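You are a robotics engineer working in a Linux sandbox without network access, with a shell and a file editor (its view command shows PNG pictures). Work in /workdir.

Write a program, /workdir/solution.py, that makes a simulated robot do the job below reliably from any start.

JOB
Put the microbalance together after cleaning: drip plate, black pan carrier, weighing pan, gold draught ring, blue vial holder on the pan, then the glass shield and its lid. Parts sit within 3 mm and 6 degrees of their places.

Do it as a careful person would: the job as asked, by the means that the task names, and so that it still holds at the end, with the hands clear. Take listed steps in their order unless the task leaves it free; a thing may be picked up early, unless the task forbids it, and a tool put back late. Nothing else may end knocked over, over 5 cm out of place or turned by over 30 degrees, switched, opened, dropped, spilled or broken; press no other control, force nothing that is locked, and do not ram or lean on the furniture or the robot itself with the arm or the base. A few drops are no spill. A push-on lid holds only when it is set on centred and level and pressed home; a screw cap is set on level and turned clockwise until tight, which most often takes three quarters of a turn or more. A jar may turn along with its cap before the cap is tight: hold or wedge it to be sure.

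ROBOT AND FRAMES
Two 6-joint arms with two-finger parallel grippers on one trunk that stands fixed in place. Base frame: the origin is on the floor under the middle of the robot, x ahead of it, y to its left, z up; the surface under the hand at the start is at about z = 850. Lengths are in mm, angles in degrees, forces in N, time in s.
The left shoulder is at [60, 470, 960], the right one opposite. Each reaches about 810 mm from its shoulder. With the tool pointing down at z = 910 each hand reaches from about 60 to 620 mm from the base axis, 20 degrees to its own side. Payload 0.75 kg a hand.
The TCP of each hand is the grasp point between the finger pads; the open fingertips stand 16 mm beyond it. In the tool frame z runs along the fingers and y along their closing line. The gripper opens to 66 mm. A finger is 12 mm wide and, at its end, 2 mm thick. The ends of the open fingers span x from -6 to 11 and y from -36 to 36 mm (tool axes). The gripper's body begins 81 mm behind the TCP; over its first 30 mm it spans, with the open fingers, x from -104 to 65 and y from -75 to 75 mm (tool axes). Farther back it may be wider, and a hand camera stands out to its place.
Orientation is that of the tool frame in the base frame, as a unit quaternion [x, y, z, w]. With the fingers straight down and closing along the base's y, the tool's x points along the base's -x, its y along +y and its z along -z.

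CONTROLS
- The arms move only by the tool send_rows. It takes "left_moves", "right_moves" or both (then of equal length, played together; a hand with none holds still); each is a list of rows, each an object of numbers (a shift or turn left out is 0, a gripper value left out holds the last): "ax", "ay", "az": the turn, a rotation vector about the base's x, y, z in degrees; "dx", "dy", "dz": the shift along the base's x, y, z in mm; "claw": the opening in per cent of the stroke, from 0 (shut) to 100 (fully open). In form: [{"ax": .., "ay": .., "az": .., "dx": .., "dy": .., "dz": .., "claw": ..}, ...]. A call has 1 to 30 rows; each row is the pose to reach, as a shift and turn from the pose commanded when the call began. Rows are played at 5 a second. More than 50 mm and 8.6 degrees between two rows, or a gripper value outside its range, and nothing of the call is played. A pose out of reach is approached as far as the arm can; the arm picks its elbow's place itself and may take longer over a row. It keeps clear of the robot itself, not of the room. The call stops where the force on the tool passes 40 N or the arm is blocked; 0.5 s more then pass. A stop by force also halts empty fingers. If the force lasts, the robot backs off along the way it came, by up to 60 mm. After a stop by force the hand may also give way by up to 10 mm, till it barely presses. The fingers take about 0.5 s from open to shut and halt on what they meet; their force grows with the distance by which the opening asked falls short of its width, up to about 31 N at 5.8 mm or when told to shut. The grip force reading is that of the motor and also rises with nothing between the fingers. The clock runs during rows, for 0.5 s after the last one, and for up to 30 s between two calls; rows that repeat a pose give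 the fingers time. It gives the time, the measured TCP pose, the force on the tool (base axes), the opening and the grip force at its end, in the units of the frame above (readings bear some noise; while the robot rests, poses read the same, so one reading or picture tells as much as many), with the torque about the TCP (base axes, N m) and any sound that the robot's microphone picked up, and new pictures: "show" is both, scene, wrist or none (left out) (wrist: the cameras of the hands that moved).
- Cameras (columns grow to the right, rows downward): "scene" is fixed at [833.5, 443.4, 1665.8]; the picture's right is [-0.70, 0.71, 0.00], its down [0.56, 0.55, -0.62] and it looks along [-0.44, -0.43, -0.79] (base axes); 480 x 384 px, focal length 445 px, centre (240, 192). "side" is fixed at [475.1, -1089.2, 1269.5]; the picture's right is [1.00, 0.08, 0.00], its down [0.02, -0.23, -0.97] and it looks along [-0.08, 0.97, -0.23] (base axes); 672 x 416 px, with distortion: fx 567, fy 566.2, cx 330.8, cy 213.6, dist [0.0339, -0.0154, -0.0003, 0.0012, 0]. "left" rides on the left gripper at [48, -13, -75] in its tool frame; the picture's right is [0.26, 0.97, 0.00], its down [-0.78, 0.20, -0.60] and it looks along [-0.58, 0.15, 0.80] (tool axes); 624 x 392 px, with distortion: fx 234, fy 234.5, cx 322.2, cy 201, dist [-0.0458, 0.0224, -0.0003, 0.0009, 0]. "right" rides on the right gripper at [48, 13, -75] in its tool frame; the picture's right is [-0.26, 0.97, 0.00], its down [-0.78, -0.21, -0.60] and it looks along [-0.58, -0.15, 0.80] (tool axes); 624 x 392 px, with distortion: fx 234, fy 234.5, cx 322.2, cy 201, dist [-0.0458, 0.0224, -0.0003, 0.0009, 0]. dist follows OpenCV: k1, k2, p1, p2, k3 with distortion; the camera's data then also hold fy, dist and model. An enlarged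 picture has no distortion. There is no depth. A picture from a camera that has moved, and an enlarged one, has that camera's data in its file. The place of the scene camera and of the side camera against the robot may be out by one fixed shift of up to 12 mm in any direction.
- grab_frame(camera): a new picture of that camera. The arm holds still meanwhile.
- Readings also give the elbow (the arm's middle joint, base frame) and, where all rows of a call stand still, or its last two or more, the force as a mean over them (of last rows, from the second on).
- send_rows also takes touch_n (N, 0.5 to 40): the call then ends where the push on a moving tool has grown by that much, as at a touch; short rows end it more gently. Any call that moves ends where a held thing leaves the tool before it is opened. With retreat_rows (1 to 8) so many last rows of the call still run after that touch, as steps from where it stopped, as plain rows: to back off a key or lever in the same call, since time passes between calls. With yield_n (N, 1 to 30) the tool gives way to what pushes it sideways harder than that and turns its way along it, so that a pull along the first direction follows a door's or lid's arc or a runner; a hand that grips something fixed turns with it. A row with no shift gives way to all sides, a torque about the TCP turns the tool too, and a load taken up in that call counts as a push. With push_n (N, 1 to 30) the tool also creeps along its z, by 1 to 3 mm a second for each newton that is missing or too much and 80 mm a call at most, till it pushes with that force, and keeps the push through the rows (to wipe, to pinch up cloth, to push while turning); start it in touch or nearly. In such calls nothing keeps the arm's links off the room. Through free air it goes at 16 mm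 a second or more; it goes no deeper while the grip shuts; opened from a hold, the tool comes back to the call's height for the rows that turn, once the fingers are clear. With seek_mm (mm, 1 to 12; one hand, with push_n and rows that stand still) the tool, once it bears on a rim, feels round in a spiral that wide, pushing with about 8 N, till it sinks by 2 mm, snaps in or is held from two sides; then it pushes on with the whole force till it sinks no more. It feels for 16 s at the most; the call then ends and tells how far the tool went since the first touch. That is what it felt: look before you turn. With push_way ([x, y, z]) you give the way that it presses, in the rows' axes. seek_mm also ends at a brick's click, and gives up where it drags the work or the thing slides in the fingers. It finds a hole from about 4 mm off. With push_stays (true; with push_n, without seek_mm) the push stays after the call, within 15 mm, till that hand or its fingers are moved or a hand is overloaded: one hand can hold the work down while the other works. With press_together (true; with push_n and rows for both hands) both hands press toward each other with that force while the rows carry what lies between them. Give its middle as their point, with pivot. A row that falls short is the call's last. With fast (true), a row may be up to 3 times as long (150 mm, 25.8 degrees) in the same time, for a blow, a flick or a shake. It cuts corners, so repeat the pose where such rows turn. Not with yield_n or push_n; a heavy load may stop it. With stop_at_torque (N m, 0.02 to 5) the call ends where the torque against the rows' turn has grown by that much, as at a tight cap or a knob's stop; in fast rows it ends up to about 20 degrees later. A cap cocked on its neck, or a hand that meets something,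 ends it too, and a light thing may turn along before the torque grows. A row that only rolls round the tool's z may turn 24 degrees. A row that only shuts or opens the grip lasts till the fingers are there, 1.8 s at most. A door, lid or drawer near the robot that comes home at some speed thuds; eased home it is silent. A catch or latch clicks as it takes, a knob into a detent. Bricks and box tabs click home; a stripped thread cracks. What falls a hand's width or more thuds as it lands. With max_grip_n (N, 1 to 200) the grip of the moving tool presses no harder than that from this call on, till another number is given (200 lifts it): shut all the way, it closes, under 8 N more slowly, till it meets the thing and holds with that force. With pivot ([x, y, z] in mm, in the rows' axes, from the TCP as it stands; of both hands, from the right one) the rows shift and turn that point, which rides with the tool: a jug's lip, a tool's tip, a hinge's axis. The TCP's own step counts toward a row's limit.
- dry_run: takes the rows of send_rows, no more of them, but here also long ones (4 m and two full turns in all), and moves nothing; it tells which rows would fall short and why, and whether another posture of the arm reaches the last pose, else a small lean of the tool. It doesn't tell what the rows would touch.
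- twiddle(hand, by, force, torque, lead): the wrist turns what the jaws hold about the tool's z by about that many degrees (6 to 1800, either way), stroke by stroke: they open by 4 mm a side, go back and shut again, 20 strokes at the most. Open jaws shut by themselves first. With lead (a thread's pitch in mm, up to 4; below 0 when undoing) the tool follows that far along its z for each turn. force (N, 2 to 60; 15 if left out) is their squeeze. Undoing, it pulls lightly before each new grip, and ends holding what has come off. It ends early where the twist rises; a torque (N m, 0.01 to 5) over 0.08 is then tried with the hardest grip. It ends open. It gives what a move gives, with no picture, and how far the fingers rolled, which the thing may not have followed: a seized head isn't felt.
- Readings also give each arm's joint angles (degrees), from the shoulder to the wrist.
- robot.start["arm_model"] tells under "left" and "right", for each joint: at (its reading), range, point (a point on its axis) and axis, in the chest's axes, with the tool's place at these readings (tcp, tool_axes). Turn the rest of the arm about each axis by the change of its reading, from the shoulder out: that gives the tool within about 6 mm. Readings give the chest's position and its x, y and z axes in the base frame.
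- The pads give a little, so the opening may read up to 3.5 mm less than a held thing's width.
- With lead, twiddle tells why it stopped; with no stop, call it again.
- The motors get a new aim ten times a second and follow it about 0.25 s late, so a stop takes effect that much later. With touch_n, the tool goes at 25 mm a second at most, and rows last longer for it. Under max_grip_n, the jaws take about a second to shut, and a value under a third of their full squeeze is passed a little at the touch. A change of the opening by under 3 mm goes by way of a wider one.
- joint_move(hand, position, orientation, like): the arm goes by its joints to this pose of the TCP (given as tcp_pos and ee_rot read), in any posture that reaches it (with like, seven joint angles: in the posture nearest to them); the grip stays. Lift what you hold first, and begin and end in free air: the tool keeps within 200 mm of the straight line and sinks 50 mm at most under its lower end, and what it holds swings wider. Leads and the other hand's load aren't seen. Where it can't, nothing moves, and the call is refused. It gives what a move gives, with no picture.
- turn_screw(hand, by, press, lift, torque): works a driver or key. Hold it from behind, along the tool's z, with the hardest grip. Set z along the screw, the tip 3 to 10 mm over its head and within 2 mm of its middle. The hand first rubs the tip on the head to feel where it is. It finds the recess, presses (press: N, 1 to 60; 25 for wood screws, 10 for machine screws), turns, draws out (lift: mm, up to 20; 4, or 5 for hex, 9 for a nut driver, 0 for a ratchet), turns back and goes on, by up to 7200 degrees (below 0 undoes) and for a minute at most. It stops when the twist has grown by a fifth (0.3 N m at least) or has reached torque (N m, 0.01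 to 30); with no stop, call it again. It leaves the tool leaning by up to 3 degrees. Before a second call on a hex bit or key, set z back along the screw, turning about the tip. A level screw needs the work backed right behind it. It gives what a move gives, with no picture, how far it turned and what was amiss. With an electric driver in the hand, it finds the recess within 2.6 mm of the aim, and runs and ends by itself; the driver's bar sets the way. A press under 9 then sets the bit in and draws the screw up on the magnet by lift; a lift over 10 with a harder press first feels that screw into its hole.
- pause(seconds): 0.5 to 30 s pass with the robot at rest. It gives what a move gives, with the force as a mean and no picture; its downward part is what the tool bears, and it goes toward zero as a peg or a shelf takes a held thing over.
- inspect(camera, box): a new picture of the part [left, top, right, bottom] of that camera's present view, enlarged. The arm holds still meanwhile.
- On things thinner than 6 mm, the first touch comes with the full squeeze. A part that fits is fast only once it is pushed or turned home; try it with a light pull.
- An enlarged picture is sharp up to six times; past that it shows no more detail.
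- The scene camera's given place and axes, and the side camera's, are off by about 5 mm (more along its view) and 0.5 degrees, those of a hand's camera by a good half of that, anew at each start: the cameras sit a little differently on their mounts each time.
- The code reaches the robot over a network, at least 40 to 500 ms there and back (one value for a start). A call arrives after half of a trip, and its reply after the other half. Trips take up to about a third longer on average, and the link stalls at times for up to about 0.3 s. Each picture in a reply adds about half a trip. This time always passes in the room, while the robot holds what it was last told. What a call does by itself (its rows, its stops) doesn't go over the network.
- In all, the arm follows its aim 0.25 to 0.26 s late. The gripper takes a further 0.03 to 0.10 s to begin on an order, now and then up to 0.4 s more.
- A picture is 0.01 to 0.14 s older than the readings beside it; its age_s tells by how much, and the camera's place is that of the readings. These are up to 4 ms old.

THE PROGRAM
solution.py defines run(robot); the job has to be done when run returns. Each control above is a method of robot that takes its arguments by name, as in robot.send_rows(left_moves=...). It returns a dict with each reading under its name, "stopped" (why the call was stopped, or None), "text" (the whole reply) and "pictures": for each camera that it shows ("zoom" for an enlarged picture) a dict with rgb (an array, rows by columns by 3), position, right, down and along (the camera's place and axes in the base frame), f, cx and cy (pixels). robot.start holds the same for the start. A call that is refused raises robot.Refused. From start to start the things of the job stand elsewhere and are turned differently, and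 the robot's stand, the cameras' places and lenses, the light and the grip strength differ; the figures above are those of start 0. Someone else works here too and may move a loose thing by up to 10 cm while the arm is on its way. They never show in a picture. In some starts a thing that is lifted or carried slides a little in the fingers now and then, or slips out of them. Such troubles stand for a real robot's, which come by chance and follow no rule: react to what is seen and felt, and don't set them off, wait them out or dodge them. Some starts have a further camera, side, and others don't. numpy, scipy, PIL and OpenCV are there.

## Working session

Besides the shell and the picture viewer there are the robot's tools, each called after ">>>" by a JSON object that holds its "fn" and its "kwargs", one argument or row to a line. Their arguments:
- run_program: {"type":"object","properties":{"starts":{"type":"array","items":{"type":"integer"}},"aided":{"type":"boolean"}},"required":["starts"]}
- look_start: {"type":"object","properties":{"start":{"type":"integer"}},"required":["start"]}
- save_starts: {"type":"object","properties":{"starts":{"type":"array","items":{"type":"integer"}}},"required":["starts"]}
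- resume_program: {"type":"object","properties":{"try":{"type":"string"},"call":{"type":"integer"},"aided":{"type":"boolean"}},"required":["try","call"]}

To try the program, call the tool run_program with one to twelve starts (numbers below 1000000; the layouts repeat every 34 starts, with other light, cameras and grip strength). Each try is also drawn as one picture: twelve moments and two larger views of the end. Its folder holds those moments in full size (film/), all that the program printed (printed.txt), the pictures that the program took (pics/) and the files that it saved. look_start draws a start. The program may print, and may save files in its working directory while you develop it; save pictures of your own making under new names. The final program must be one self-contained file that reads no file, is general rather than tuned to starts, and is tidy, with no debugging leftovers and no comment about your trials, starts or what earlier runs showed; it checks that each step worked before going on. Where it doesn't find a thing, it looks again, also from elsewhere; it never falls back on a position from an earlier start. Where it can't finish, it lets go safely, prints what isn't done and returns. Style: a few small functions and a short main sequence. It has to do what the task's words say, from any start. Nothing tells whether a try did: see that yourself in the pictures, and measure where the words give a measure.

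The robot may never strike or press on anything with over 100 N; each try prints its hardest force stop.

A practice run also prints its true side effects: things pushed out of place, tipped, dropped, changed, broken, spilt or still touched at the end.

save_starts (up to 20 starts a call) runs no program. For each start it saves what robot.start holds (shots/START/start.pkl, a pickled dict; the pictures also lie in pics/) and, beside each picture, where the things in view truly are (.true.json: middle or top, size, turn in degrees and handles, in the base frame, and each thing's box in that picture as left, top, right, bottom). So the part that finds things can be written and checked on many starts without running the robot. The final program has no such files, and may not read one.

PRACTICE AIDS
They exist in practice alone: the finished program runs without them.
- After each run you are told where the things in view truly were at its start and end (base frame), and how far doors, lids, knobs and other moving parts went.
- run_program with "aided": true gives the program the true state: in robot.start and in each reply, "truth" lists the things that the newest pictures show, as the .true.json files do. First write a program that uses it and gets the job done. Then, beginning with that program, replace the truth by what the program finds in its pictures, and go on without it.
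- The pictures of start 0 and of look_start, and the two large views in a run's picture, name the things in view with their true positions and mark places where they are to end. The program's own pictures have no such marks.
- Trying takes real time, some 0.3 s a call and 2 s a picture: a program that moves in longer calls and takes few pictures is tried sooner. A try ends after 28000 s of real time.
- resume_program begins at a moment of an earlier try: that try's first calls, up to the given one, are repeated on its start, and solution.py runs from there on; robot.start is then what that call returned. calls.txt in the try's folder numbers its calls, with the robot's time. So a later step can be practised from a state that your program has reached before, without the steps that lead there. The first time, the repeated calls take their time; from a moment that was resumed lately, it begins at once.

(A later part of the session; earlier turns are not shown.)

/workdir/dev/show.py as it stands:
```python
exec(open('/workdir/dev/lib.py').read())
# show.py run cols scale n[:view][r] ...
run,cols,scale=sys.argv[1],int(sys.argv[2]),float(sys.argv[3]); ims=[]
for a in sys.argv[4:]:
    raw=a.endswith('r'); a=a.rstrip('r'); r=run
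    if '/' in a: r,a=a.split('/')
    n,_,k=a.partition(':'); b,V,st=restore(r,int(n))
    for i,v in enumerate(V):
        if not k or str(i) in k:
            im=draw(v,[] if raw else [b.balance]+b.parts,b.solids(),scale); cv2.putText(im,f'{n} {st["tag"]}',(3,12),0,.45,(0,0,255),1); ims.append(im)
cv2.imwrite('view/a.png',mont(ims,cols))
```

```bash
cd /workdir; rm -rf src_v6; cp -r src src_v6; python dev/digest.py 019 152 | cut -c1-480 | head -12; python dev/digest.py 019 149 | cut -c1-260 | head -8;  python dev/digest.py 019 137 140 155 | grep "<<" | cut -c1-560
```

```text
== 019_start152
 <<9 found glass shield True [399.8 363.9 865.6] 1 74 TRUE [[394.0, 368.0, 900.0], 0]>> <<9 found shield lid True [587.2 133.2 902.1] 2 90 TRUE [[538.0, 313.0, 866.0], 0]>> <<9 found weighing pan True [397.6 101.6 850.3] 15 47 TRUE [[398.0, 112.0, 857.0], 0]>>
[9] plate R30 RELAY c18 sight_hand2.42x3 P3.58 s1 P4.60 s5 G1.9 L5.62(-224.2,-116.9,66 l7 t31 ERR5.8) s5 L6.62(-222.1,-118.1,12 l1 t31 ERR4.2) s4 L7.62(-221.2,-115.8,5 l2 t34 ERR4.6)
[47] plate L20 c0 sight_hand9.45x2 P10.50 s1 P11.54 s3 G1.0 L12.57x4(6.0,12.7,126 l2 t21 ERR11.1) s6 L13.55x2(-0.0,-1.2,73 l5 t22 ERR11.6) s4 L14.56x2(2.0,2.2,73 l10 t27 ERR13.0) <<76 BLOCKED [ 2. 2.2 21.1]>> s1 L15.58(2.4,2.6,73 l10 t27 ERR13.8) s12 <<91 TROUBLE the left hand does not come to its goal>> s7 <<100 MOVED drip plate [365.0, 27.0, 857.0] [366.0, 24.0, 857.0] 0>> s1 <<108 found drip plate True [361.8 9.3 850. ] 0 0 TRUE [[366.0, 24.0, 857.0], 0]>>
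[108] plate L30 c1 P17.50x21 s1 P18.60 s5 G2.2 L19.60(-8.0,5.1,130 l2 t29 ERR11.5) s4 L20.60(-0.5,-0.8,72 l4 t30 ERR11.0) s6 L21.60(2.3,3.1,68 l6 t32 ERR11.3) <<137 BLOCKED [ 2.3 3.1 16.3]>> s1 L22.59(2.6,3.7,65 l2 t31 ERR12.1) s12 <<152 TROUBLE the left hand does not come to its goal>> s8 <<162 MOVED drip plate [362.0, 25.0, 863.0] [364.0, 24.0, 857.0] 0>> s2 <<171 found drip plate True [361. 8.9 850. ] 0 0 TRUE [[365.0, 24.0, 857.0], 0]>>
[171] plate L20 c2 P24.51x2 s1 P25.59 s4 G1.4 L26.63(-14.1,-1.6,125 l2 t20 ERR6.3) s7 L27.65(0.1,0.5,71 l0 t20 ERR7.1) s4 L28.69(1.7,1.4,60 l2 t22 ERR8.1) <<200 BLOCKED [1.7 1.4 8.1]>> s1 L29.64(2.3,-0.7,76 l2 t22 ERR9.6) s7 L30.18x10(0.2,0.5,61 l2 t22 ERR4.0) <<212 TROUBLE the drip plate cannot be made out in the hand>> s9 <<230 found drip plate True [361.3 8.8 850. ] 0 0 TRUE [[365.0, 23.0, 857.0], 0]>>
[230] plate L30 c2 P32.62 s1 P33.60 s3 G2.4 L34.62(-12.3,-3.7,120 l2 t31 ERR6.2) s4 L35.64(-0.9,-1.1,71 l2 t31 ERR6.1) s7 L36.72(2.1,1.3,61 l2 t33 ERR7.7) <<258 BLOCKED [2.1 1.3 8.7]>> s1 L37.66(2.0,2.4,67 l2 t33 ERR8.6) s11 L38.65x2(1.9,0.7,70 l13 t29 ERR9.2) <<274 BLOCKED [ 1.9 0.7 18.4]>> s1 L39.69(1.7,0.1,69 l13 t29 ERR8.0) s14 L40.68(0.9,0.1,57 l2 t31 ERR4.6) <<293 BLOCKED [0.9 0.1 4.6]>> s1 L41.66(1.2,-0.3,60 l6 t31 ERR3.0) s10 L42.71(1.6,0.4,58 l2 t33 ERR5.7) <<308 BLO
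[327] plate L20 c3 P44.45x21 s1 P45.56 s3 G1.4 L46.62(0.3,9.3,129 l1 t20 ERR12.2) s6 L47.60(0.1,-1.1,73 l4 t20 ERR11.8) s6 L48.57(2.7,3.0,63 l1 t23 ERR11.2) <<356 BLOCKED [ 2.7 3. 11.2]>> s1 L49.57(2.7,3.6,66 l4 t22 ERR12.0) s13 L50.57x2(1.1,1.6,72 l11 t23 ERR12.4) <<374 BLOCKED [ 1.1 1.6 20.5]>> s1 L51.60(1.1,1.6,72 l10 t23 ERR12.2) s12 <<389 TROUBLE the left hand does not come to its goal>> s6 <<397 MOVED drip plate [364.0, 20.0, 861.0] [365.0, 19.0, 857.0] 0>> s2 <<406 fou
[406] plate L35 c3 P53.61 s1 P54.64 s3 <<415 MOVED drip plate [363.0, 18.0, 857.0] [364.0, 15.0, 858.0] 1>> G1.9 L55.63(-9.6,-1.2,122 l2 t35 ERR6.8) s4 L56.66(-1.8,-0.5,69 l1 t35 ERR4.6) s11 L57.73(0.8,-0.8,56 l2 t37 ERR4.1) <<438 BLOCKED [ 0.8 -0.8 4.1]>> s1 L58.67(-1.4,1.4,66 l2 t36 ERR5.0) s9 L59.73(0.9,-1.0,56 l1 t37 ERR4.2) <<452 BLOCKED [ 0.9 -1. 4.2]>> s1 L60.66(-1.1,0.2,65 l2 t36 ERR4.2) s7 L61.73(1.4,0.3,58 l1 t39 ERR6.1) <<464 BLOCKED [1.4 0.3 6.1]>> s1 L62.66(-1.2,
[500] plate L35 c3 P65.56 s1 P66.62 s5 G2.4 L67.61(-11.8,5.8,123 l2 t34 ERR11.9) s5 L68.62(0.3,-1.0,72 l3 t35 ERR11.3) s6 L69.58x2(1.1,1.7,71 l10 t36 ERR11.6) <<530 BLOCKED [ 1.1 1.7 18.7]>> s1 L70.60(1.1,1.9,71 l10 t36 ERR11.7) s12 <<545 TROUBLE the left hand does not come to its goal>> s7 <<561 found drip plate True [358.6 -2.2 850. ] 0 0 TRUE [[362.0, 13.0, 857.0], 0]>>
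[561] plate L30 c4 P72.53 s1 P73.61 s3 G2.2 L74.63(0.4,13.4,129 l3 t31 ERR12.3) s9 L75.59x2(1.3,-1.4,74 l6 t33 ERR12.5) s9 L76.60x2(0.1,0.9,75 l7 t34 ERR13.7) <<596 BLOCKED [ 0.1 0.9 22.8]>> s1 L77.63(0.2,1.1,75 l8 t34 ERR13.8) s12 L78.58x2(-0.0,2.0,75 l9 t34 ERR14.9) <<613 BLOCKED [-0. 2. 23.]>> s1 L79.60(-0.3,1.5,74 l9 t35 ERR13.8) s12 L80.56x2(0.4,2.2,75 l11 t37 ERR14.7) <<630 BLOCKED [ 0.4 2.2 22.8]>> s1 L81.59(0.3,2.4,75 l11 t37 ERR14.5) s12 <<645 TROUBLE the left hand d
[659] plate L20 c3 P83.53 s1 P84.59 s3 G2.4 <<669 STOPPED stopped in row 10 (left hand): the held thing left the tool; the commanded pose is now the measured on>> <<669 TROUBLE stopped in row 10 (left hand): the held thing left the tool; the commanded pose is now the measured on>> <<676 found drip plate True [354. -2.4 850. ] 0 0 TRUE [[358.0, 13.0, 857.0], 0]>>
== 019_start149

[9] plate R30 c2 sight_hand2.56 P3.52 s1 P4.53 s5 G2.2 L5.63(-1.6,-3.1,106 l3 t31) s5 L6.60(-0.2,-1.4,69 l0 t31) s8 L7.58(0.2,-0.4,53 l2 t31) R8.62 => True [ 0.1 -0.5 0. ] 0.1
[54] carrier R35 c3 <<56 MOVED pan carrier [399.0, -177.0, 862.0] [461.0, -201.0, 862.0] 0>> P10.20x21 <<57 TROUBLE the pan carrier is not where it was>> <<62 found pan carrier True [ 456.6 -213.5 850. ] 0 0 TRUE [[461.0, -201.0, 862.0], 0]>>
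[62] carrier R40 c5 P12.17x21 <<65 TROUBLE the pan carrier is not where it was>>
[70] carrier R35 c6 P14.17x21 <<73 TROUBLE the pan carrier is not where it was>>
[78] carrier R45 c7 P16.18x21 <<81 TROUBLE the pan carrier is not where it was>>
[86] carrier R40 c8 P18.17x21 <<89 TROUBLE the pan carrier is not where it was>>
[91] pan L20 c0 P17.55 s1 P18.57 s7 G48.4 L19.57(-1.0,-0.7,121 l0 t20) s6 L20.56(0.1,0.8,100 l1 t20) s11 L21.55(0.5,-0.2,87 l1 t20) R22.61 => True [ 0.6 -0.1 0.4] 0.1 <<139 found shield lid True [484.7 142.4 904.1] 1 77 TRUE [[509.0, 317.0, 866.0], 0]>>
[218] shield L20 c0 P38.70 s1 P39.72 s5 G2.6 L40.70(-1.3,5.2,130 l2 t21) s6 L41.74(-0.2,1.5,67 l0 t21) s7 L42.77(-0.4,0.8,52 l1 t22) R43.76 => True [-0.1 0.6 0. ] 0.1 <<260 TROUBLE no hand can get at the shield lid>> <<264 TROUBLE no hand can get at the shield lid>>
 <<9 found weighing pan True [301.5 200.6 875. ] 98 165 TRUE [[287.0, 195.0, 857.0], 0]>>
[87] pan L40 RELAY FROM98 c32 P18.17x21 <<90 TROUBLE the weighing pan is not where it was>>
[95] pan L40 RELAY FROM98 c35 P20.16x21 <<98 TROUBLE the weighing pan is not where it was>> <<103 found weighing pan True [280.1 206.1 850. ] 0 0 TRUE [[287.0, 195.0, 857.0], 0]>>
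 <<9 found shield lid False [0. 0. 0.] 0 0 TRUE [[514.0, 446.0, 866.0], 0]>>
[9] plate L30 c1 sight_hand2.55 P3.54 s1 P4.67 s4 G2.2 L5.41x12(9.2,5.3,108 l0 t30) s5 L6.50x10(-1.4,-0.9,70 l0 t30) s4 L7.51x10(0.2,0.3,52 l0 t30) R8.58 => True [ 0.6 0.3 -0.1] 0.1 <<47 found shield lid False [0. 0. 0.] 0 0 TRUE [[514.0, 446.0, 866.0], 0]>>
[47] carrier L10 c3 P10.74 s1 P11.79 s3 G36.8 L12.51x12(10.2,9.1,119 l2 t10) s3 L13.57(-0.2,-0.3,93 l0 t10) s7 L14.54(0.0,0.3,69 l0 t10) R15.57 => True [0.2 0.2 0. ] 0.3 <<83 found shield lid False [0. 0. 0.] 0 0 TRUE [[514.0, 446.0, 866.0], 0]>>
[83] pan L20 c1 P17.62x2 s1 P18.68 s4 G48.6 L19.41x12(13.7,10.9,126 l2 t20) s4 L20.50x10(0.6,-0.8,99 l0 t20) s3 L21.47x10(-0.0,-0.3,87 l0 t20) R22.51 => True [-0.3 -0.3 0.4] 0.4 <<117 found shield lid False [0. 0. 0.] 0 0 TRUE [[514.0, 446.0, 866.0], 0]>> <<117 found weighing pan True [521.6 207.7 936.9] 0 -164 TRUE [[532.0, 189.0, 944.0], 0]>>
[117] ring L20 c0 P24.69 s1 P25.76 s7 G62.1 L26.56(11.7,4.5,132 l2 t22) s7 L27.61(-0.5,-0.3,70 l2 t22) s5 L28.58(-0.2,-0.4,55 l1 t22) R29.61 => True [-0.4 -0.3 -0.1] 0.3 <<160 found shield lid False [0. 0. 0.] 0 0 TRUE [[514.0, 446.0, 866.0], 0]>>
[160] holder L20 c0 P31.68 s1 P32.69 s5 G18.9 L33.49x12(7.2,-1.3,135 l1 t19) s3 L34.51x10(0.2,0.4,109 l1 t20) s4 L35.53x10(-0.1,-1.0,95 l1 t19) R36.59 => True [-0.1 -0.9 0.6] 0.5 <<195 found shield lid False [0. 0. 0.] 0 0 TRUE [[514.0, 446.0, 866.0], 0]>>
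[195] shield L20 c0 <<197 MOVED glass shield [360.0, 356.0, 900.0] [322.0, 285.0, 900.0] 0>> P38.09x21 <<198 TROUBLE the glass shield is not where it was>> <<203 found glass shield True [311.8 304.6 850. ] 0 0 TRUE [[322.0, 285.0, 900.0], 0]>> <<203 found shield lid False [0. 0. 0.] 0 0 TRUE [[514.0, 446.0, 866.0], 0]>>
[203] shield L20 c0 P40.72 s1 P41.77 s5 G2.6 L42.65(-0.7,-0.8,174 l3 t18) s7 L43.57(-0.4,1.4,65 l2 t18) s5 L44.59(-0.5,-0.1,53 l0 t18) R45.64 => True [-0.6 0.2 -0.1] 0.0 <<244 found shield lid False [0. 0. 0.] 0 0 TRUE [[514.0, 446.0, 866.0], 0]>> sight_hand47.58 sight_hand48.47x12 sight_hand49.54x11 sight_hand50.62x11 sight_hand51.16x13 sight_hand52.62x11 sight_hand53.46x14 sight_hand54.66x11
```

```bash
cd /workdir; head -12 runs/019_start152/trace.txt | cut -c1-140; grep "look1 \|look2 " runs/019_start152/trace.txt | cut -c1-400; python dev/show.py 019_start152 3 0.9 1:12 12 019_start149/12 019_start149/11:0
```

```text
[0] travel left 0 0 26
[2]       joints [0 0 0 0 0 0] [0.34, -0.42, 0.26, -0.12, 0.39, 0.33]
[2]     left [-3.1  1.   0.4]
[2] travel right 0 0 26
[4]       joints [0 0 0 0 0 0] [-0.17, 0.02, 0.04, 0.0, 0.29, -0.28]
[4]     left [-1.2 -0.7 -0.3]
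[5]     guess [584. 130. 850.] 0 0 0.57
[9]   search glass shield
[9]     guess [584. 130. 902.] 0 0 0.07 True 0.03
[9]     guess [391. 360. 850.] 0 0 0 True 0.47
[9]     guess [563. -48. 850.] 0 0 0 True 0.16
[9]     guess [439. 380. 850.] 0 0 0 True 0.15
[9] look1 update balance:0.52,0.63,0.64,0.00 shield:0.00,0.00,0.66,0.71 lid:0.70,0.62,0.62,0.00 ring:0.66,0.68,0.68,0.00 holder:0.69,0.64,0.66,0.00 plate:0.64,0.64,0.65,0.00 carrier:0.00,0.75,0.74,0.74 pan:0.56,0.58,0.58,0.57
[12] look2 sight_hand balance:0.38 shield:0.09 lid:0.05 ring:0.39 holder:0.00 plate:0.57 carrier:0.67 pan:0.23 bias [  5.9 -10.5 -17.9] [-2.2 -2.3 -2.2]
```

View /workdir/view/a.png

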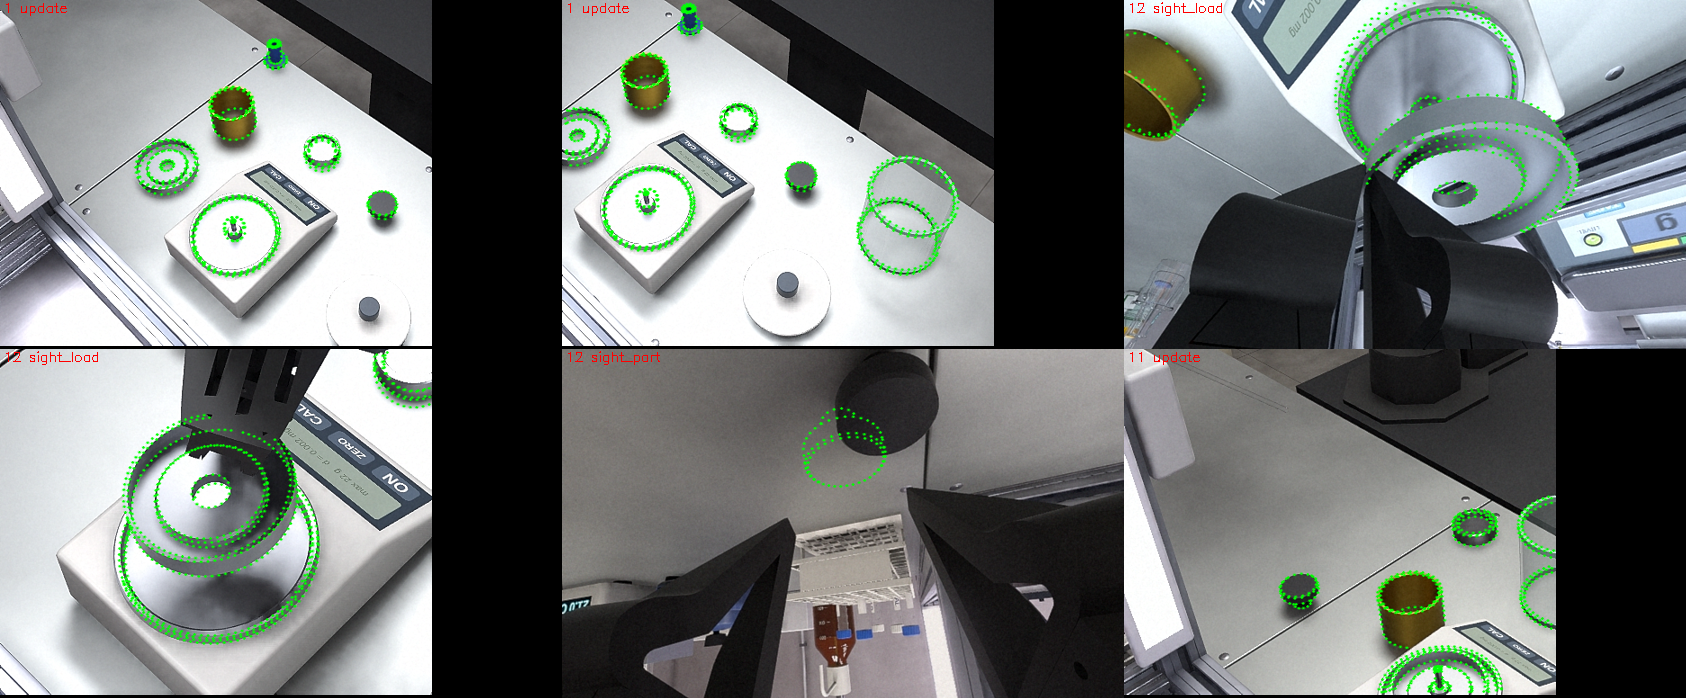

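```bash
cd /workdir && wc -l src/* && cat src/1_shapes.py src/2_geometry.py src/3_vision.py
```

```text
   69 src/1_shapes.py
  180 src/2_geometry.py
  159 src/3_vision.py
  165 src/4_arm.py
   79 src/5_search.py
  206 src/6_bench.py
  172 src/7_plan.py
  171 src/8_handle.py
 1201 total
"""Puts the microbalance together.

The parts are bodies of revolution whose edges are fitted to the cameras' pictures. The same fit tells where
a hand truly is and how a part sits in it; between two looks the arm goes by its own readings.
Lengths are in mm and angles in degrees. A part's origin is the middle of its foot.
"""
import itertools
from collections import namedtuple

import cv2
import numpy as np
from numpy.linalg import inv, norm
from scipy.spatial import ConvexHull
from scipy.spatial.transform import Rotation


def box(xs, ys, zs):
    return np.array(list(itertools.product(xs, ys, zs)), float)


# ---------------------------------------------------------------- what things look like

BENCH_Z = 850.0

# outlines: sections (radius, height). hover, entry, seat: heights of the foot over the bench when it is clear of
# the parts below, when it comes into its fit and when it is home. wall, pad: radius and height at which it is
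# gripped. width, jaw: its thickness there, and the opening that goes round it. slants: how it can lie when fallen.
Shape = namedtuple('Shape', 'outlines hover entry seat wall pad width jaw slants')
SHAPES = {
    'drip plate': Shape([[(9.5, 0), (42, 0), (42, 14), (40, 14), (40, 2.5), (27.8, 2.5), (27.8, 7), (26.5, 8.5),
                          (9.5, 8.5)]], 100, 63, 52, 41, 10, 2, 13, ()),
    'pan carrier': Shape([[(0, 0), (9, 0), (9, 15), (19, 15), (19, 23), (18, 24), (0, 24)]],
                         100, 86, 68, 0, 20, 38, 52, (90, 56, 180)),
    'weighing pan': Shape([[(0, 0), (25, 0), (25, 14), (24, 15), (20, 15), (19, 13.5), (19, 8), (0, 8)]],
                          106, 92, 86.5, 0, 9, 50, 62, (90, 180)),
    'draught ring': Shape([[(28.5, 0), (31.5, 0), (31.5, 46), (29.5, 46), (28.5, 45)]],
                          113, 61, 54.5, 0, 26, 63, 66, (90,)),
    'vial holder': Shape([[(0, 0), (18, 0), (18, 4), (10, 4), (10, 40), (7.5, 40), (6.5, 39), (6.5, 6), (0, 6)]],
                         115, 101.5, 94.5, 0, 23, 20, 34, (102,)),
    'glass shield': Shape([[(44.8, 0), (48.2, 0), (48.2, 6), (44.8, 6)],
                           [(44.8, 94), (48.2, 94), (48.2, 100), (44.8, 100)]],
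                          114, 60, 52, 46.5, 86, 3.4, 18, (90,)),
    'shield lid': Shape([[(0, 0), (40, 0), (40, 7), (50, 7), (50, 10), (49, 11), (9, 11), (9, 18), (12, 18),
                          (12, 32), (11, 33), (0, 33)]], 166, 152, 145, 0, 24, 24, 38, ()),
}
ALIKE_AT_BOTH_ENDS = ('draught ring', 'glass shield')

# The balance and the fume cell behind it, from the foot of the balance's pin; its display faces -x.
BALANCE = [[(0, 51), (53, 51), (53, 59), (50.2, 59), (48.7, 57.5), (48.7, 52), (9, 52), (9, 61), (7, 63), (3, 63),
            (3, 85), (2, 86), (0, 86)]]
HOUSING = np.vstack([box([-116], [-64, 64], [5, 20]), box([-64, 60], [-64, 64], [5, 50.9])])
FIXTURES = [box([-400, 200], [-900, 900], [-50, 0]), box([115, 200], [-900, 900], [0, 700]),
            box([75, 125], [-232, -168], [245, 345])]
WORKTOP = np.array([[-285, -480], [115, 520]])
WITHIN_REACH = np.array([[330, -350], [730, 450]])  # in the base frame: where the balance is looked for

# The hand, in the tool frame. A finger is given as if the gripper were shut.
FINGER = np.vstack([box([-1.2, 8.5], [0, 2.4], [15.4]), box([-11, 14.5], [2.7, 14], [-12]),
                    box([-23, 30], [6, 26], [-45]), box([-27, 30], [6, 30], [-75])])
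FINGER_EDGES = np.array([[[5, -0.1, 15.45], [-1, 0, 15.35]], [[-1.53, -0.06, 14.27], [-19.81, 4.98, -36.55]],
                         [[8.59, 2.45, 14.64], [14.12, 14.1, -12.44]], [[1.49, 2, -4.23], [-7.97, 4.57, -30.67]],
                         [[2.47, 1.92, -2.99], [5.66, 3.57, -19.48]]])
PALM = [box([-37, 37], [-55, 55], [-100, -78]), box([-30, 30], [-30, 30], [-215, -100]),
        box([-104, -30], [-24, 24], [-150, -85])]
HAND_CAMERA = box([37, 66], [-26, 26], [-100, -68])
PAD = np.array([4.0, 0, 12])
STROKE = 66.0


# ---------------------------------------------------------------- geometry

UP = np.array([0, 0, 1.0])


def pose(place=(0, 0, 0), axes=np.eye(3)):
    T = np.eye(4)
    T[:3, :3], T[:3, 3] = axes, place
    return T


def apply(T, points):
    return np.asarray(points, float) @ T[:3, :3].T + T[:3, 3]


def unit(v):
    return v / (norm(v, axis=-1, keepdims=True) + 1e-12)


def euler(order, *angles):
    R = np.eye(3)
    for axis, angle in zip(order, np.radians(angles)):
        c, s = np.cos(angle), np.sin(angle)
        R = R @ ([[c, -s, 0], [s, c, 0], [0, 0, 1]] if axis == 'Z' else [[c, 0, s], [0, 1, 0], [-s, 0, c]])
    return R


def turn_between(A, B):
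    """The rotation vector that takes the axes of pose A to those of pose B."""
    return Rotation.from_matrix(B[:3, :3] @ A[:3, :3].T).as_rotvec(degrees=True)


def twist(turn, shift, pivot):
    R = Rotation.from_rotvec(turn, degrees=True).as_matrix()
    return pose(pivot + shift - R @ pivot, R)


def raised(T, by):
    return pose((0, 0, by)) @ T


def bearing(v):
    return np.degrees(np.arctan2(v[1], v[0]))


def lean(T):
    return float(np.degrees(np.arccos(np.clip(T[2, 2], -1, 1))))


def circle(radius, z, step):
    a = np.linspace(0, 2 * np.pi, max(12, int(2 * np.pi * radius / step)), endpoint=False)
    return np.c_[radius * np.cos(a), radius * np.sin(a), np.full_like(a, z)]


def faces(points):
    return np.unique(ConvexHull(points).equations.round(6), axis=0)


def skin(hulls, step=9):
    """Points spread over convex hulls."""
    points = np.vstack([np.linspace(a, b, 30) for hull in hulls for a, b in itertools.combinations(hull, 2)])
    depth = np.min([(points @ f[:, :3].T + f[:, 3]).max(1) for f in map(faces, hulls)], axis=0)
    points = points[depth > -0.5]
    return points[np.unique((points / step).round(), axis=0, return_index=True)[1]]


class Frame:
    """A pose, which may ride on another frame."""

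    def __init__(self, local=np.eye(4), parent=None):
        self.local, self.parent = np.array(local), parent

    @property
    def T(self):
        return self.parent.T @ self.local if self.parent else self.local

    @property
    def place(self):
        return self.T[:3, 3].copy()

    def put(self, T):
        self.local = inv(self.parent.T) @ T if self.parent else np.array(T)

    def attach(self, parent):
        T, self.parent = self.T, parent
        self.put(T)

    def rides_on(self, other):
        return self is other or bool(self.parent and self.parent.rides_on(other))


class Body(Frame):
    """A solid of revolved outlines and convex hulls, with straight edges on it."""

    def __init__(self, outlines=(), hulls=(), lines=(), parent=None):
        super().__init__(parent=parent)
        self.outlines = [np.array(outline, float) for outline in outlines]
        self.hulls = [faces(hull) for hull in hulls]
        self.lines = lines
        rims = [rim for outline in outlines for rim in outline]
        self.tops = [a for a in rims if not any(b != a and b[0] >= a[0] and b[1] >= a[1] for b in rims)]
        self.corners = np.vstack([*hulls, *(circle(r, z, 15) for o in self.outlines for r, z in o)])

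    def edges(self, eye, step):
        """Points along the edges and contours as seen from the eye, and their tangents, in the body's frame."""
        points, tangents, lines = [], [], list(self.lines)
        far, toward = norm(eye[:2]), np.arctan2(eye[1], eye[0])
        for outline in self.outlines:
            out = unit(np.roll(outline, -1, 0) - outline)[:, ::-1] * [1, -1]
            outline = outline + 0.03 * unit(out + np.roll(out, 1, 0))
            for (r, z), (r2, z2), normal in zip(outline, np.roll(outline, -1, 0), out):
                if r > 1:
                    points.append(circle(r, z, step))
                    tangents.append(np.cross([0, 0, 1], points[-1]) / r)
                if normal[0] > 0.99 and z2 - z > 2.5 and far > r:
                    for a in toward + np.arccos(r / far) * np.array([-1, 1]):
                        lines.append([[q * np.cos(a), q * np.sin(a), h] for q, h in ((r + 0.02, z), (r2 + 0.02, z2))])
        for a, b in np.array(lines):
            count = max(1, int(norm(b - a) / step))
            points.append(np.linspace(a, b, 2 * count + 1)[1::2])
            tangents.append(np.tile(unit(b - a), (count, 1)))
        return np.vstack(points), np.vstack(tangents)

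    def hides(self, points, eye):
        """Which of the points this body hides from the eye."""
        points, eye = apply(inv(self.T), points), apply(inv(self.T), eye)
        middle = self.corners.mean(0)
        near = norm(np.cross(unit(eye - points), eye - middle), axis=1) < norm(self.corners - middle, axis=1).max() + 2
        p, d = points[near], eye - points[near]
        hit = np.zeros(len(p), bool)
        for f in self.hulls:
            slope = d @ f[:, :3].T + 1e-9
            t = -(p @ f[:, :3].T + f[:, 3]) / slope
            hit |= np.where(slope < 0, t, 0).max(1).clip(0) < np.where(slope > 0, t, 1).min(1).clip(None, 1)
        dd, pd, pp = ((u[:, :2] * v[:, :2]).sum(1, keepdims=True) for u, v in ((d, d), (p, d), (p, p)))
        for outline in self.outlines:
            (r, z), (dr, dz) = outline.T, (np.roll(outline, -1, 0) - outline + [0, 1e-6]).T
            t, dt = (z - p[:, 2:]) / (d[:, 2:] + 1e-9), dz / (d[:, 2:] + 1e-9)
            a, b = dd * dt ** 2 - dr ** 2 + 1e-15, (dd * t + pd) * dt - r * dr
            root = np.sqrt((b * b - a * (dd * t ** 2 + 2 * pd * t + pp - r ** 2)).clip(0))
            for u in ((-b - root) / a, (-b + root) / a):
                hit |= ((root > 0) & (u >= 0) & (u <= 1) & (t + u * dt > 0) & (t + u * dt < 1)).any(1)
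        near[near] = hit
        return near

    def distance(self, points):
        """How far the points keep from the body. All that lies between its foot and a revolved top counts as solid."""
        p = apply(inv(self.T), points)
        gaps = [np.max([norm(p[:, :2], axis=1) - r, p[:, 2] - z, -p[:, 2]], axis=0) for r, z in self.tops]
        return np.min(gaps + [(p @ f[:, :3].T + f[:, 3]).max(1) for f in self.hulls], axis=0)


class Part(Body):
    def __init__(self, name):
        self.name, self.shape = name, SHAPES[name]
        super().__init__(self.shape.outlines)
        self.radius, self.height = np.vstack(self.outlines).max(0)
        self.home, self.failed = False, []

    @property
    def fallen(self):
        return lean(self.T) > 35

    @property
    def middle(self):
        return apply(self.T, (0, 0, self.height / 2))

    def lying(self, place, slant=0, heading=0):
        """Its pose when it rests on a place and leans that far toward the heading."""
        axes = euler('ZY', heading, slant)
        return pose(place - np.r_[axes[:2, 2] * self.height / 2, (self.corners @ axes[2]).min()], axes)

    def reversed(self):
        return self.T @ pose((0, 0, self.height), euler('Y', 180))


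def gaps(points, obstacles):
    return np.min([obstacle.distance(points) for obstacle in obstacles], axis=0)


# ---------------------------------------------------------------- fitting bodies to pictures

Edges = namedtuple('Edges', 'view body points pixels normals pull')
Freedom = namedtuple('Freedom', 'frame moves pivot')
RANDOM = np.random.default_rng(0)


def picture_pose(picture):
    u, _, v = np.linalg.svd(np.c_[picture['right'], picture['down'], picture['along']])
    return pose(picture['position'], u @ v)


class View:
    """A picture without distortion, its gradients and the frame of the camera that took it."""

    def __init__(self, picture, camera):
        self.camera, self.f, self.rgb = camera, picture['f'], picture['rgb']
        self.centre = np.array([picture['cx'], picture['cy']]) - 0.5
        self.size = np.array(self.rgb.shape[1::-1])
        if picture.get('dist') is not None:
            lens, ideal = (np.array([[self.f, 0, self.centre[0]], [0, fy, self.centre[1]], [0, 0, 1]])
                           for fy in (picture['fy'], self.f))
            maps = cv2.initUndistortRectifyMap(lens, np.array(picture['dist'], float), None, ideal,
                                               self.rgb.shape[1::-1], cv2.CV_32FC1)
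            self.rgb = cv2.remap(self.rgb, *maps, cv2.INTER_CUBIC, borderMode=cv2.BORDER_REPLICATE)
        self.tone = cv2.GaussianBlur(np.sqrt(self.rgb.astype(np.float32) + 10) * 22, (0, 0), 0.8)
        self.gx, self.gy = cv2.Scharr(self.tone, -1, 1, 0) / 32, cv2.Scharr(self.tone, -1, 0, 1) / 32
        self.noise = max(0.3, float(np.percentile(np.sqrt((self.gx ** 2 + self.gy ** 2).mean(2)), 30)))

    def project(self, points):
        p = apply(inv(self.camera.T), points)
        depth = p[..., 2].clip(1)
        return self.centre + self.f * p[..., :2] / depth[..., None], depth

    def edges(self, body, solids, spacing, framed=True):
        """The edges of a body that should show here. `pull` is the pixels across an edge per mm of shift."""
        T, axes, eye = body.T, self.camera.T[:3, :3], self.camera.place
        step = max(0.7, spacing * norm(apply(T, body.corners.mean(0)) - eye) / self.f)
        points, tangents = body.edges(apply(inv(T), eye), step)
        points, tangents = apply(T, points), tangents @ T[:3, :3].T
        pixels, depth = self.project(points)
        shown = (depth > 10) & (((pixels > 2) & (pixels < self.size - 3)).all(1) | (not framed))
        for solid in solids:
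            if shown.any():
                shown[shown] = ~solid.hides(points[shown], eye)
        across = np.cross(points - eye, tangents)[shown] @ axes
        across /= norm(across[:, :2], axis=1, keepdims=True) + 1e-12
        pull = across @ axes.T * (self.f / depth[shown])[:, None]
        return Edges(self, body, points[shown], pixels[shown], across[:, :2], pull)

    def peaks(self, edges, reach):
        """Offsets and strengths of the picture's edges that run along the given ones, within `reach` pixels."""
        steps = np.arange(-reach - 1, reach + 2)
        x, y = np.float32(edges.pixels.T[..., None] + edges.normals.T[..., None] * steps)
        gx, gy = (cv2.remap(g, x, y, cv2.INTER_LINEAR) for g in (self.gx, self.gy))
        nx, ny = np.float32(edges.normals.T[..., None, None])
        across, along = (np.sqrt((g ** 2).mean(2)) for g in (gx * nx + gy * ny, gx * ny - gy * nx))
        before, here, after = across[:, :-2], across[:, 1:-1], across[:, 2:]
        clear = (here - 1.5 * along[:, 1:-1] - self.noise).clip(0) * ((here > before) & (here >= after))
        offset = steps[1:-1] + (clear > 0) * 0.5 * (before - after) / np.minimum(before - 2 * here + after, -1e-6)
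        best = np.argsort(-clear, axis=1)[:, :max(4, reach // 4)]
        return (np.take_along_axis(a, best, 1) for a in (np.float32(offset), clear / (clear + 3 * self.noise)))


def free(frame, shift=0.0, turn=0.0, pivot=None, axes=np.eye(3)):
    """Lets a fit move a frame; shift and turn are the likely errors of its present pose, along the given axes."""
    spread = np.r_[np.ones(3) * turn, np.ones(3) * shift]
    return Freedom(frame, (np.kron(np.eye(2), axes) * spread)[:, spread > 0], frame.place if pivot is None else pivot)


def slopes(edges, freedoms):
    """Pixels across each edge for a unit step of each freedom."""
    return np.hstack([(edges.body.rides_on(frame) - edges.view.camera.rides_on(frame))
                      * np.c_[np.radians(np.cross(edges.points - pivot, edges.pull)), edges.pull] @ moves
                      for frame, moves, pivot in freedoms])


def best_step(J, offsets, strengths, reach, count, done, gain=0.15):
    """Anneals `count` random guesses; gives the step that lays most edges on peaks, and each edge's support."""
    size, rows, grid = J.shape[1], np.arange(len(J)), np.arange(-reach, reach + 0.1, 0.5, dtype=np.float32)

    def scatter(n, pixels):
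        spread = inv(np.eye(size) + J.T @ J / len(J) * min(size, 6) / pixels ** 2)
        return RANDOM.standard_normal((n, size)) @ np.linalg.cholesky(spread).T

    x = np.vstack([np.zeros(size), scatter(count - 1, reach / 1.5)])
    for width in np.geomspace(max(reach / 6, 1), 0.8, 4 if count > 1 else 2).tolist():
        near = strengths[:, None] * np.exp(-0.5 * ((grid[:, None] - offsets[:, None]) / width) ** 2)
        weights, aims = near.max(2), np.take_along_axis(offsets, near.argmax(2), 1)
        weights[:, [0, -1]] = 0
        for _ in range(4):
            moved = np.float32(x) @ J.T
            at = np.rint((moved + reach) * 2).astype(int).clip(0, 4 * reach)
            w = weights[rows, at]
            score = gain * w.sum(1) - 0.5 * ((x + done) ** 2).sum(1)
            stiff = np.eye(size) + gain / width ** 2 * ((w[:, None] * J.T) @ J)
            force = gain / width ** 2 * (w * (aims[rows, at] - moved)) @ J - (x + done)
            x = x + np.linalg.solve(stiff, force[..., None])[..., 0]
        order = np.argsort(-score)
        step, support, keep = x[order[0]], w[order[0]], x[order[:max(1, count // 6)]]
        x = np.vstack([keep, np.repeat(keep, 2, 0) + scatter(2 * len(keep), 3 * width)]) if count > 1 else keep
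    return step, support, inv(stiff[order[0]])


def fit(views, bodies, solids, freedoms, reach, spacing=5):
    """Moves the free frames till the bodies' edges lie on those of the pictures, up to `reach` pixels away."""
    done = np.zeros(sum(f.moves.shape[1] for f in freedoms))
    stages = [(r, min(400, 8 * r)) for r in (reach, reach // 3, reach // 8) if r > 5] + [(4, 1), (3, 1)]
    for reach, count in stages:
        seen = [view.edges(body, solids, spacing * (1 + (reach > 30))) for view in views for body in bodies]
        seen = [edges for edges in seen if len(edges.points)]
        if not seen:
            return
        J = np.float32(np.vstack([slopes(edges, freedoms) for edges in seen]))
        offsets, strengths = map(np.vstack, zip(*(edges.view.peaks(edges, reach) for edges in seen)))
        step, _, cov = best_step(J, offsets, strengths, reach, count, done)
        done += step
        for frame, moves, pivot in freedoms:
            motion, step = moves @ step[:moves.shape[1]], step[moves.shape[1]:]
            frame.put(twist(motion[:3], motion[3:], pivot) @ frame.T)
    return cov


def match(views, bodies, solids, strict=False):
    """The share of the bodies' unhidden edges that the pictures bear out.

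    If strict, an edge behind something else counts as half a miss, and the worst direction of edges decides.
    """
    def weights(edges):
        return (edges.normals @ circle(1, 0, 1)[:6, :2].T) ** 4 if strict else np.ones((len(edges.points), 1))

    support, count = 0, 5
    for view, body in itertools.product(views, bodies):
        edges = view.edges(body, solids, 4)
        count += (weights(edges).sum(0) + weights(view.edges(body, [body], 4) if strict else edges).sum(0)) / 2
        if len(edges.points):
            offsets, strengths = view.peaks(edges, 3)
            support += (strengths * np.exp(-0.5 * offsets ** 2)).max(1) @ weights(edges)
    return float(np.min(support / count))


class Camera(Frame):
    def __init__(self, robot, name, parent=None):
        super().__init__(parent=parent)
        self.robot, self.name = robot, name
        self.put(picture_pose(robot.start['pictures'][name]))
        self.first = View(robot.start['pictures'][name], self)

    def look(self, points=None, margin=8):
        """A new picture, enlarged on the given points with a margin in pixels."""
        size = self.first.size
        pixels = np.array([(0, 0), size]) if points is None else self.first.project(points)[0].clip(0, size)
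        low, high = pixels.min(0), pixels.max(0)
        span = size * np.clip(((high - low + 2 * margin) / size).max(), 1 / 6, 1)
        corner = np.clip((low + high - span) / 2, 0, size - span)
        reply = self.robot.inspect(camera=self.name, box=[int(v) for v in (*corner, *(corner + span))])
        return View(reply['pictures']['zoom'], self)
```

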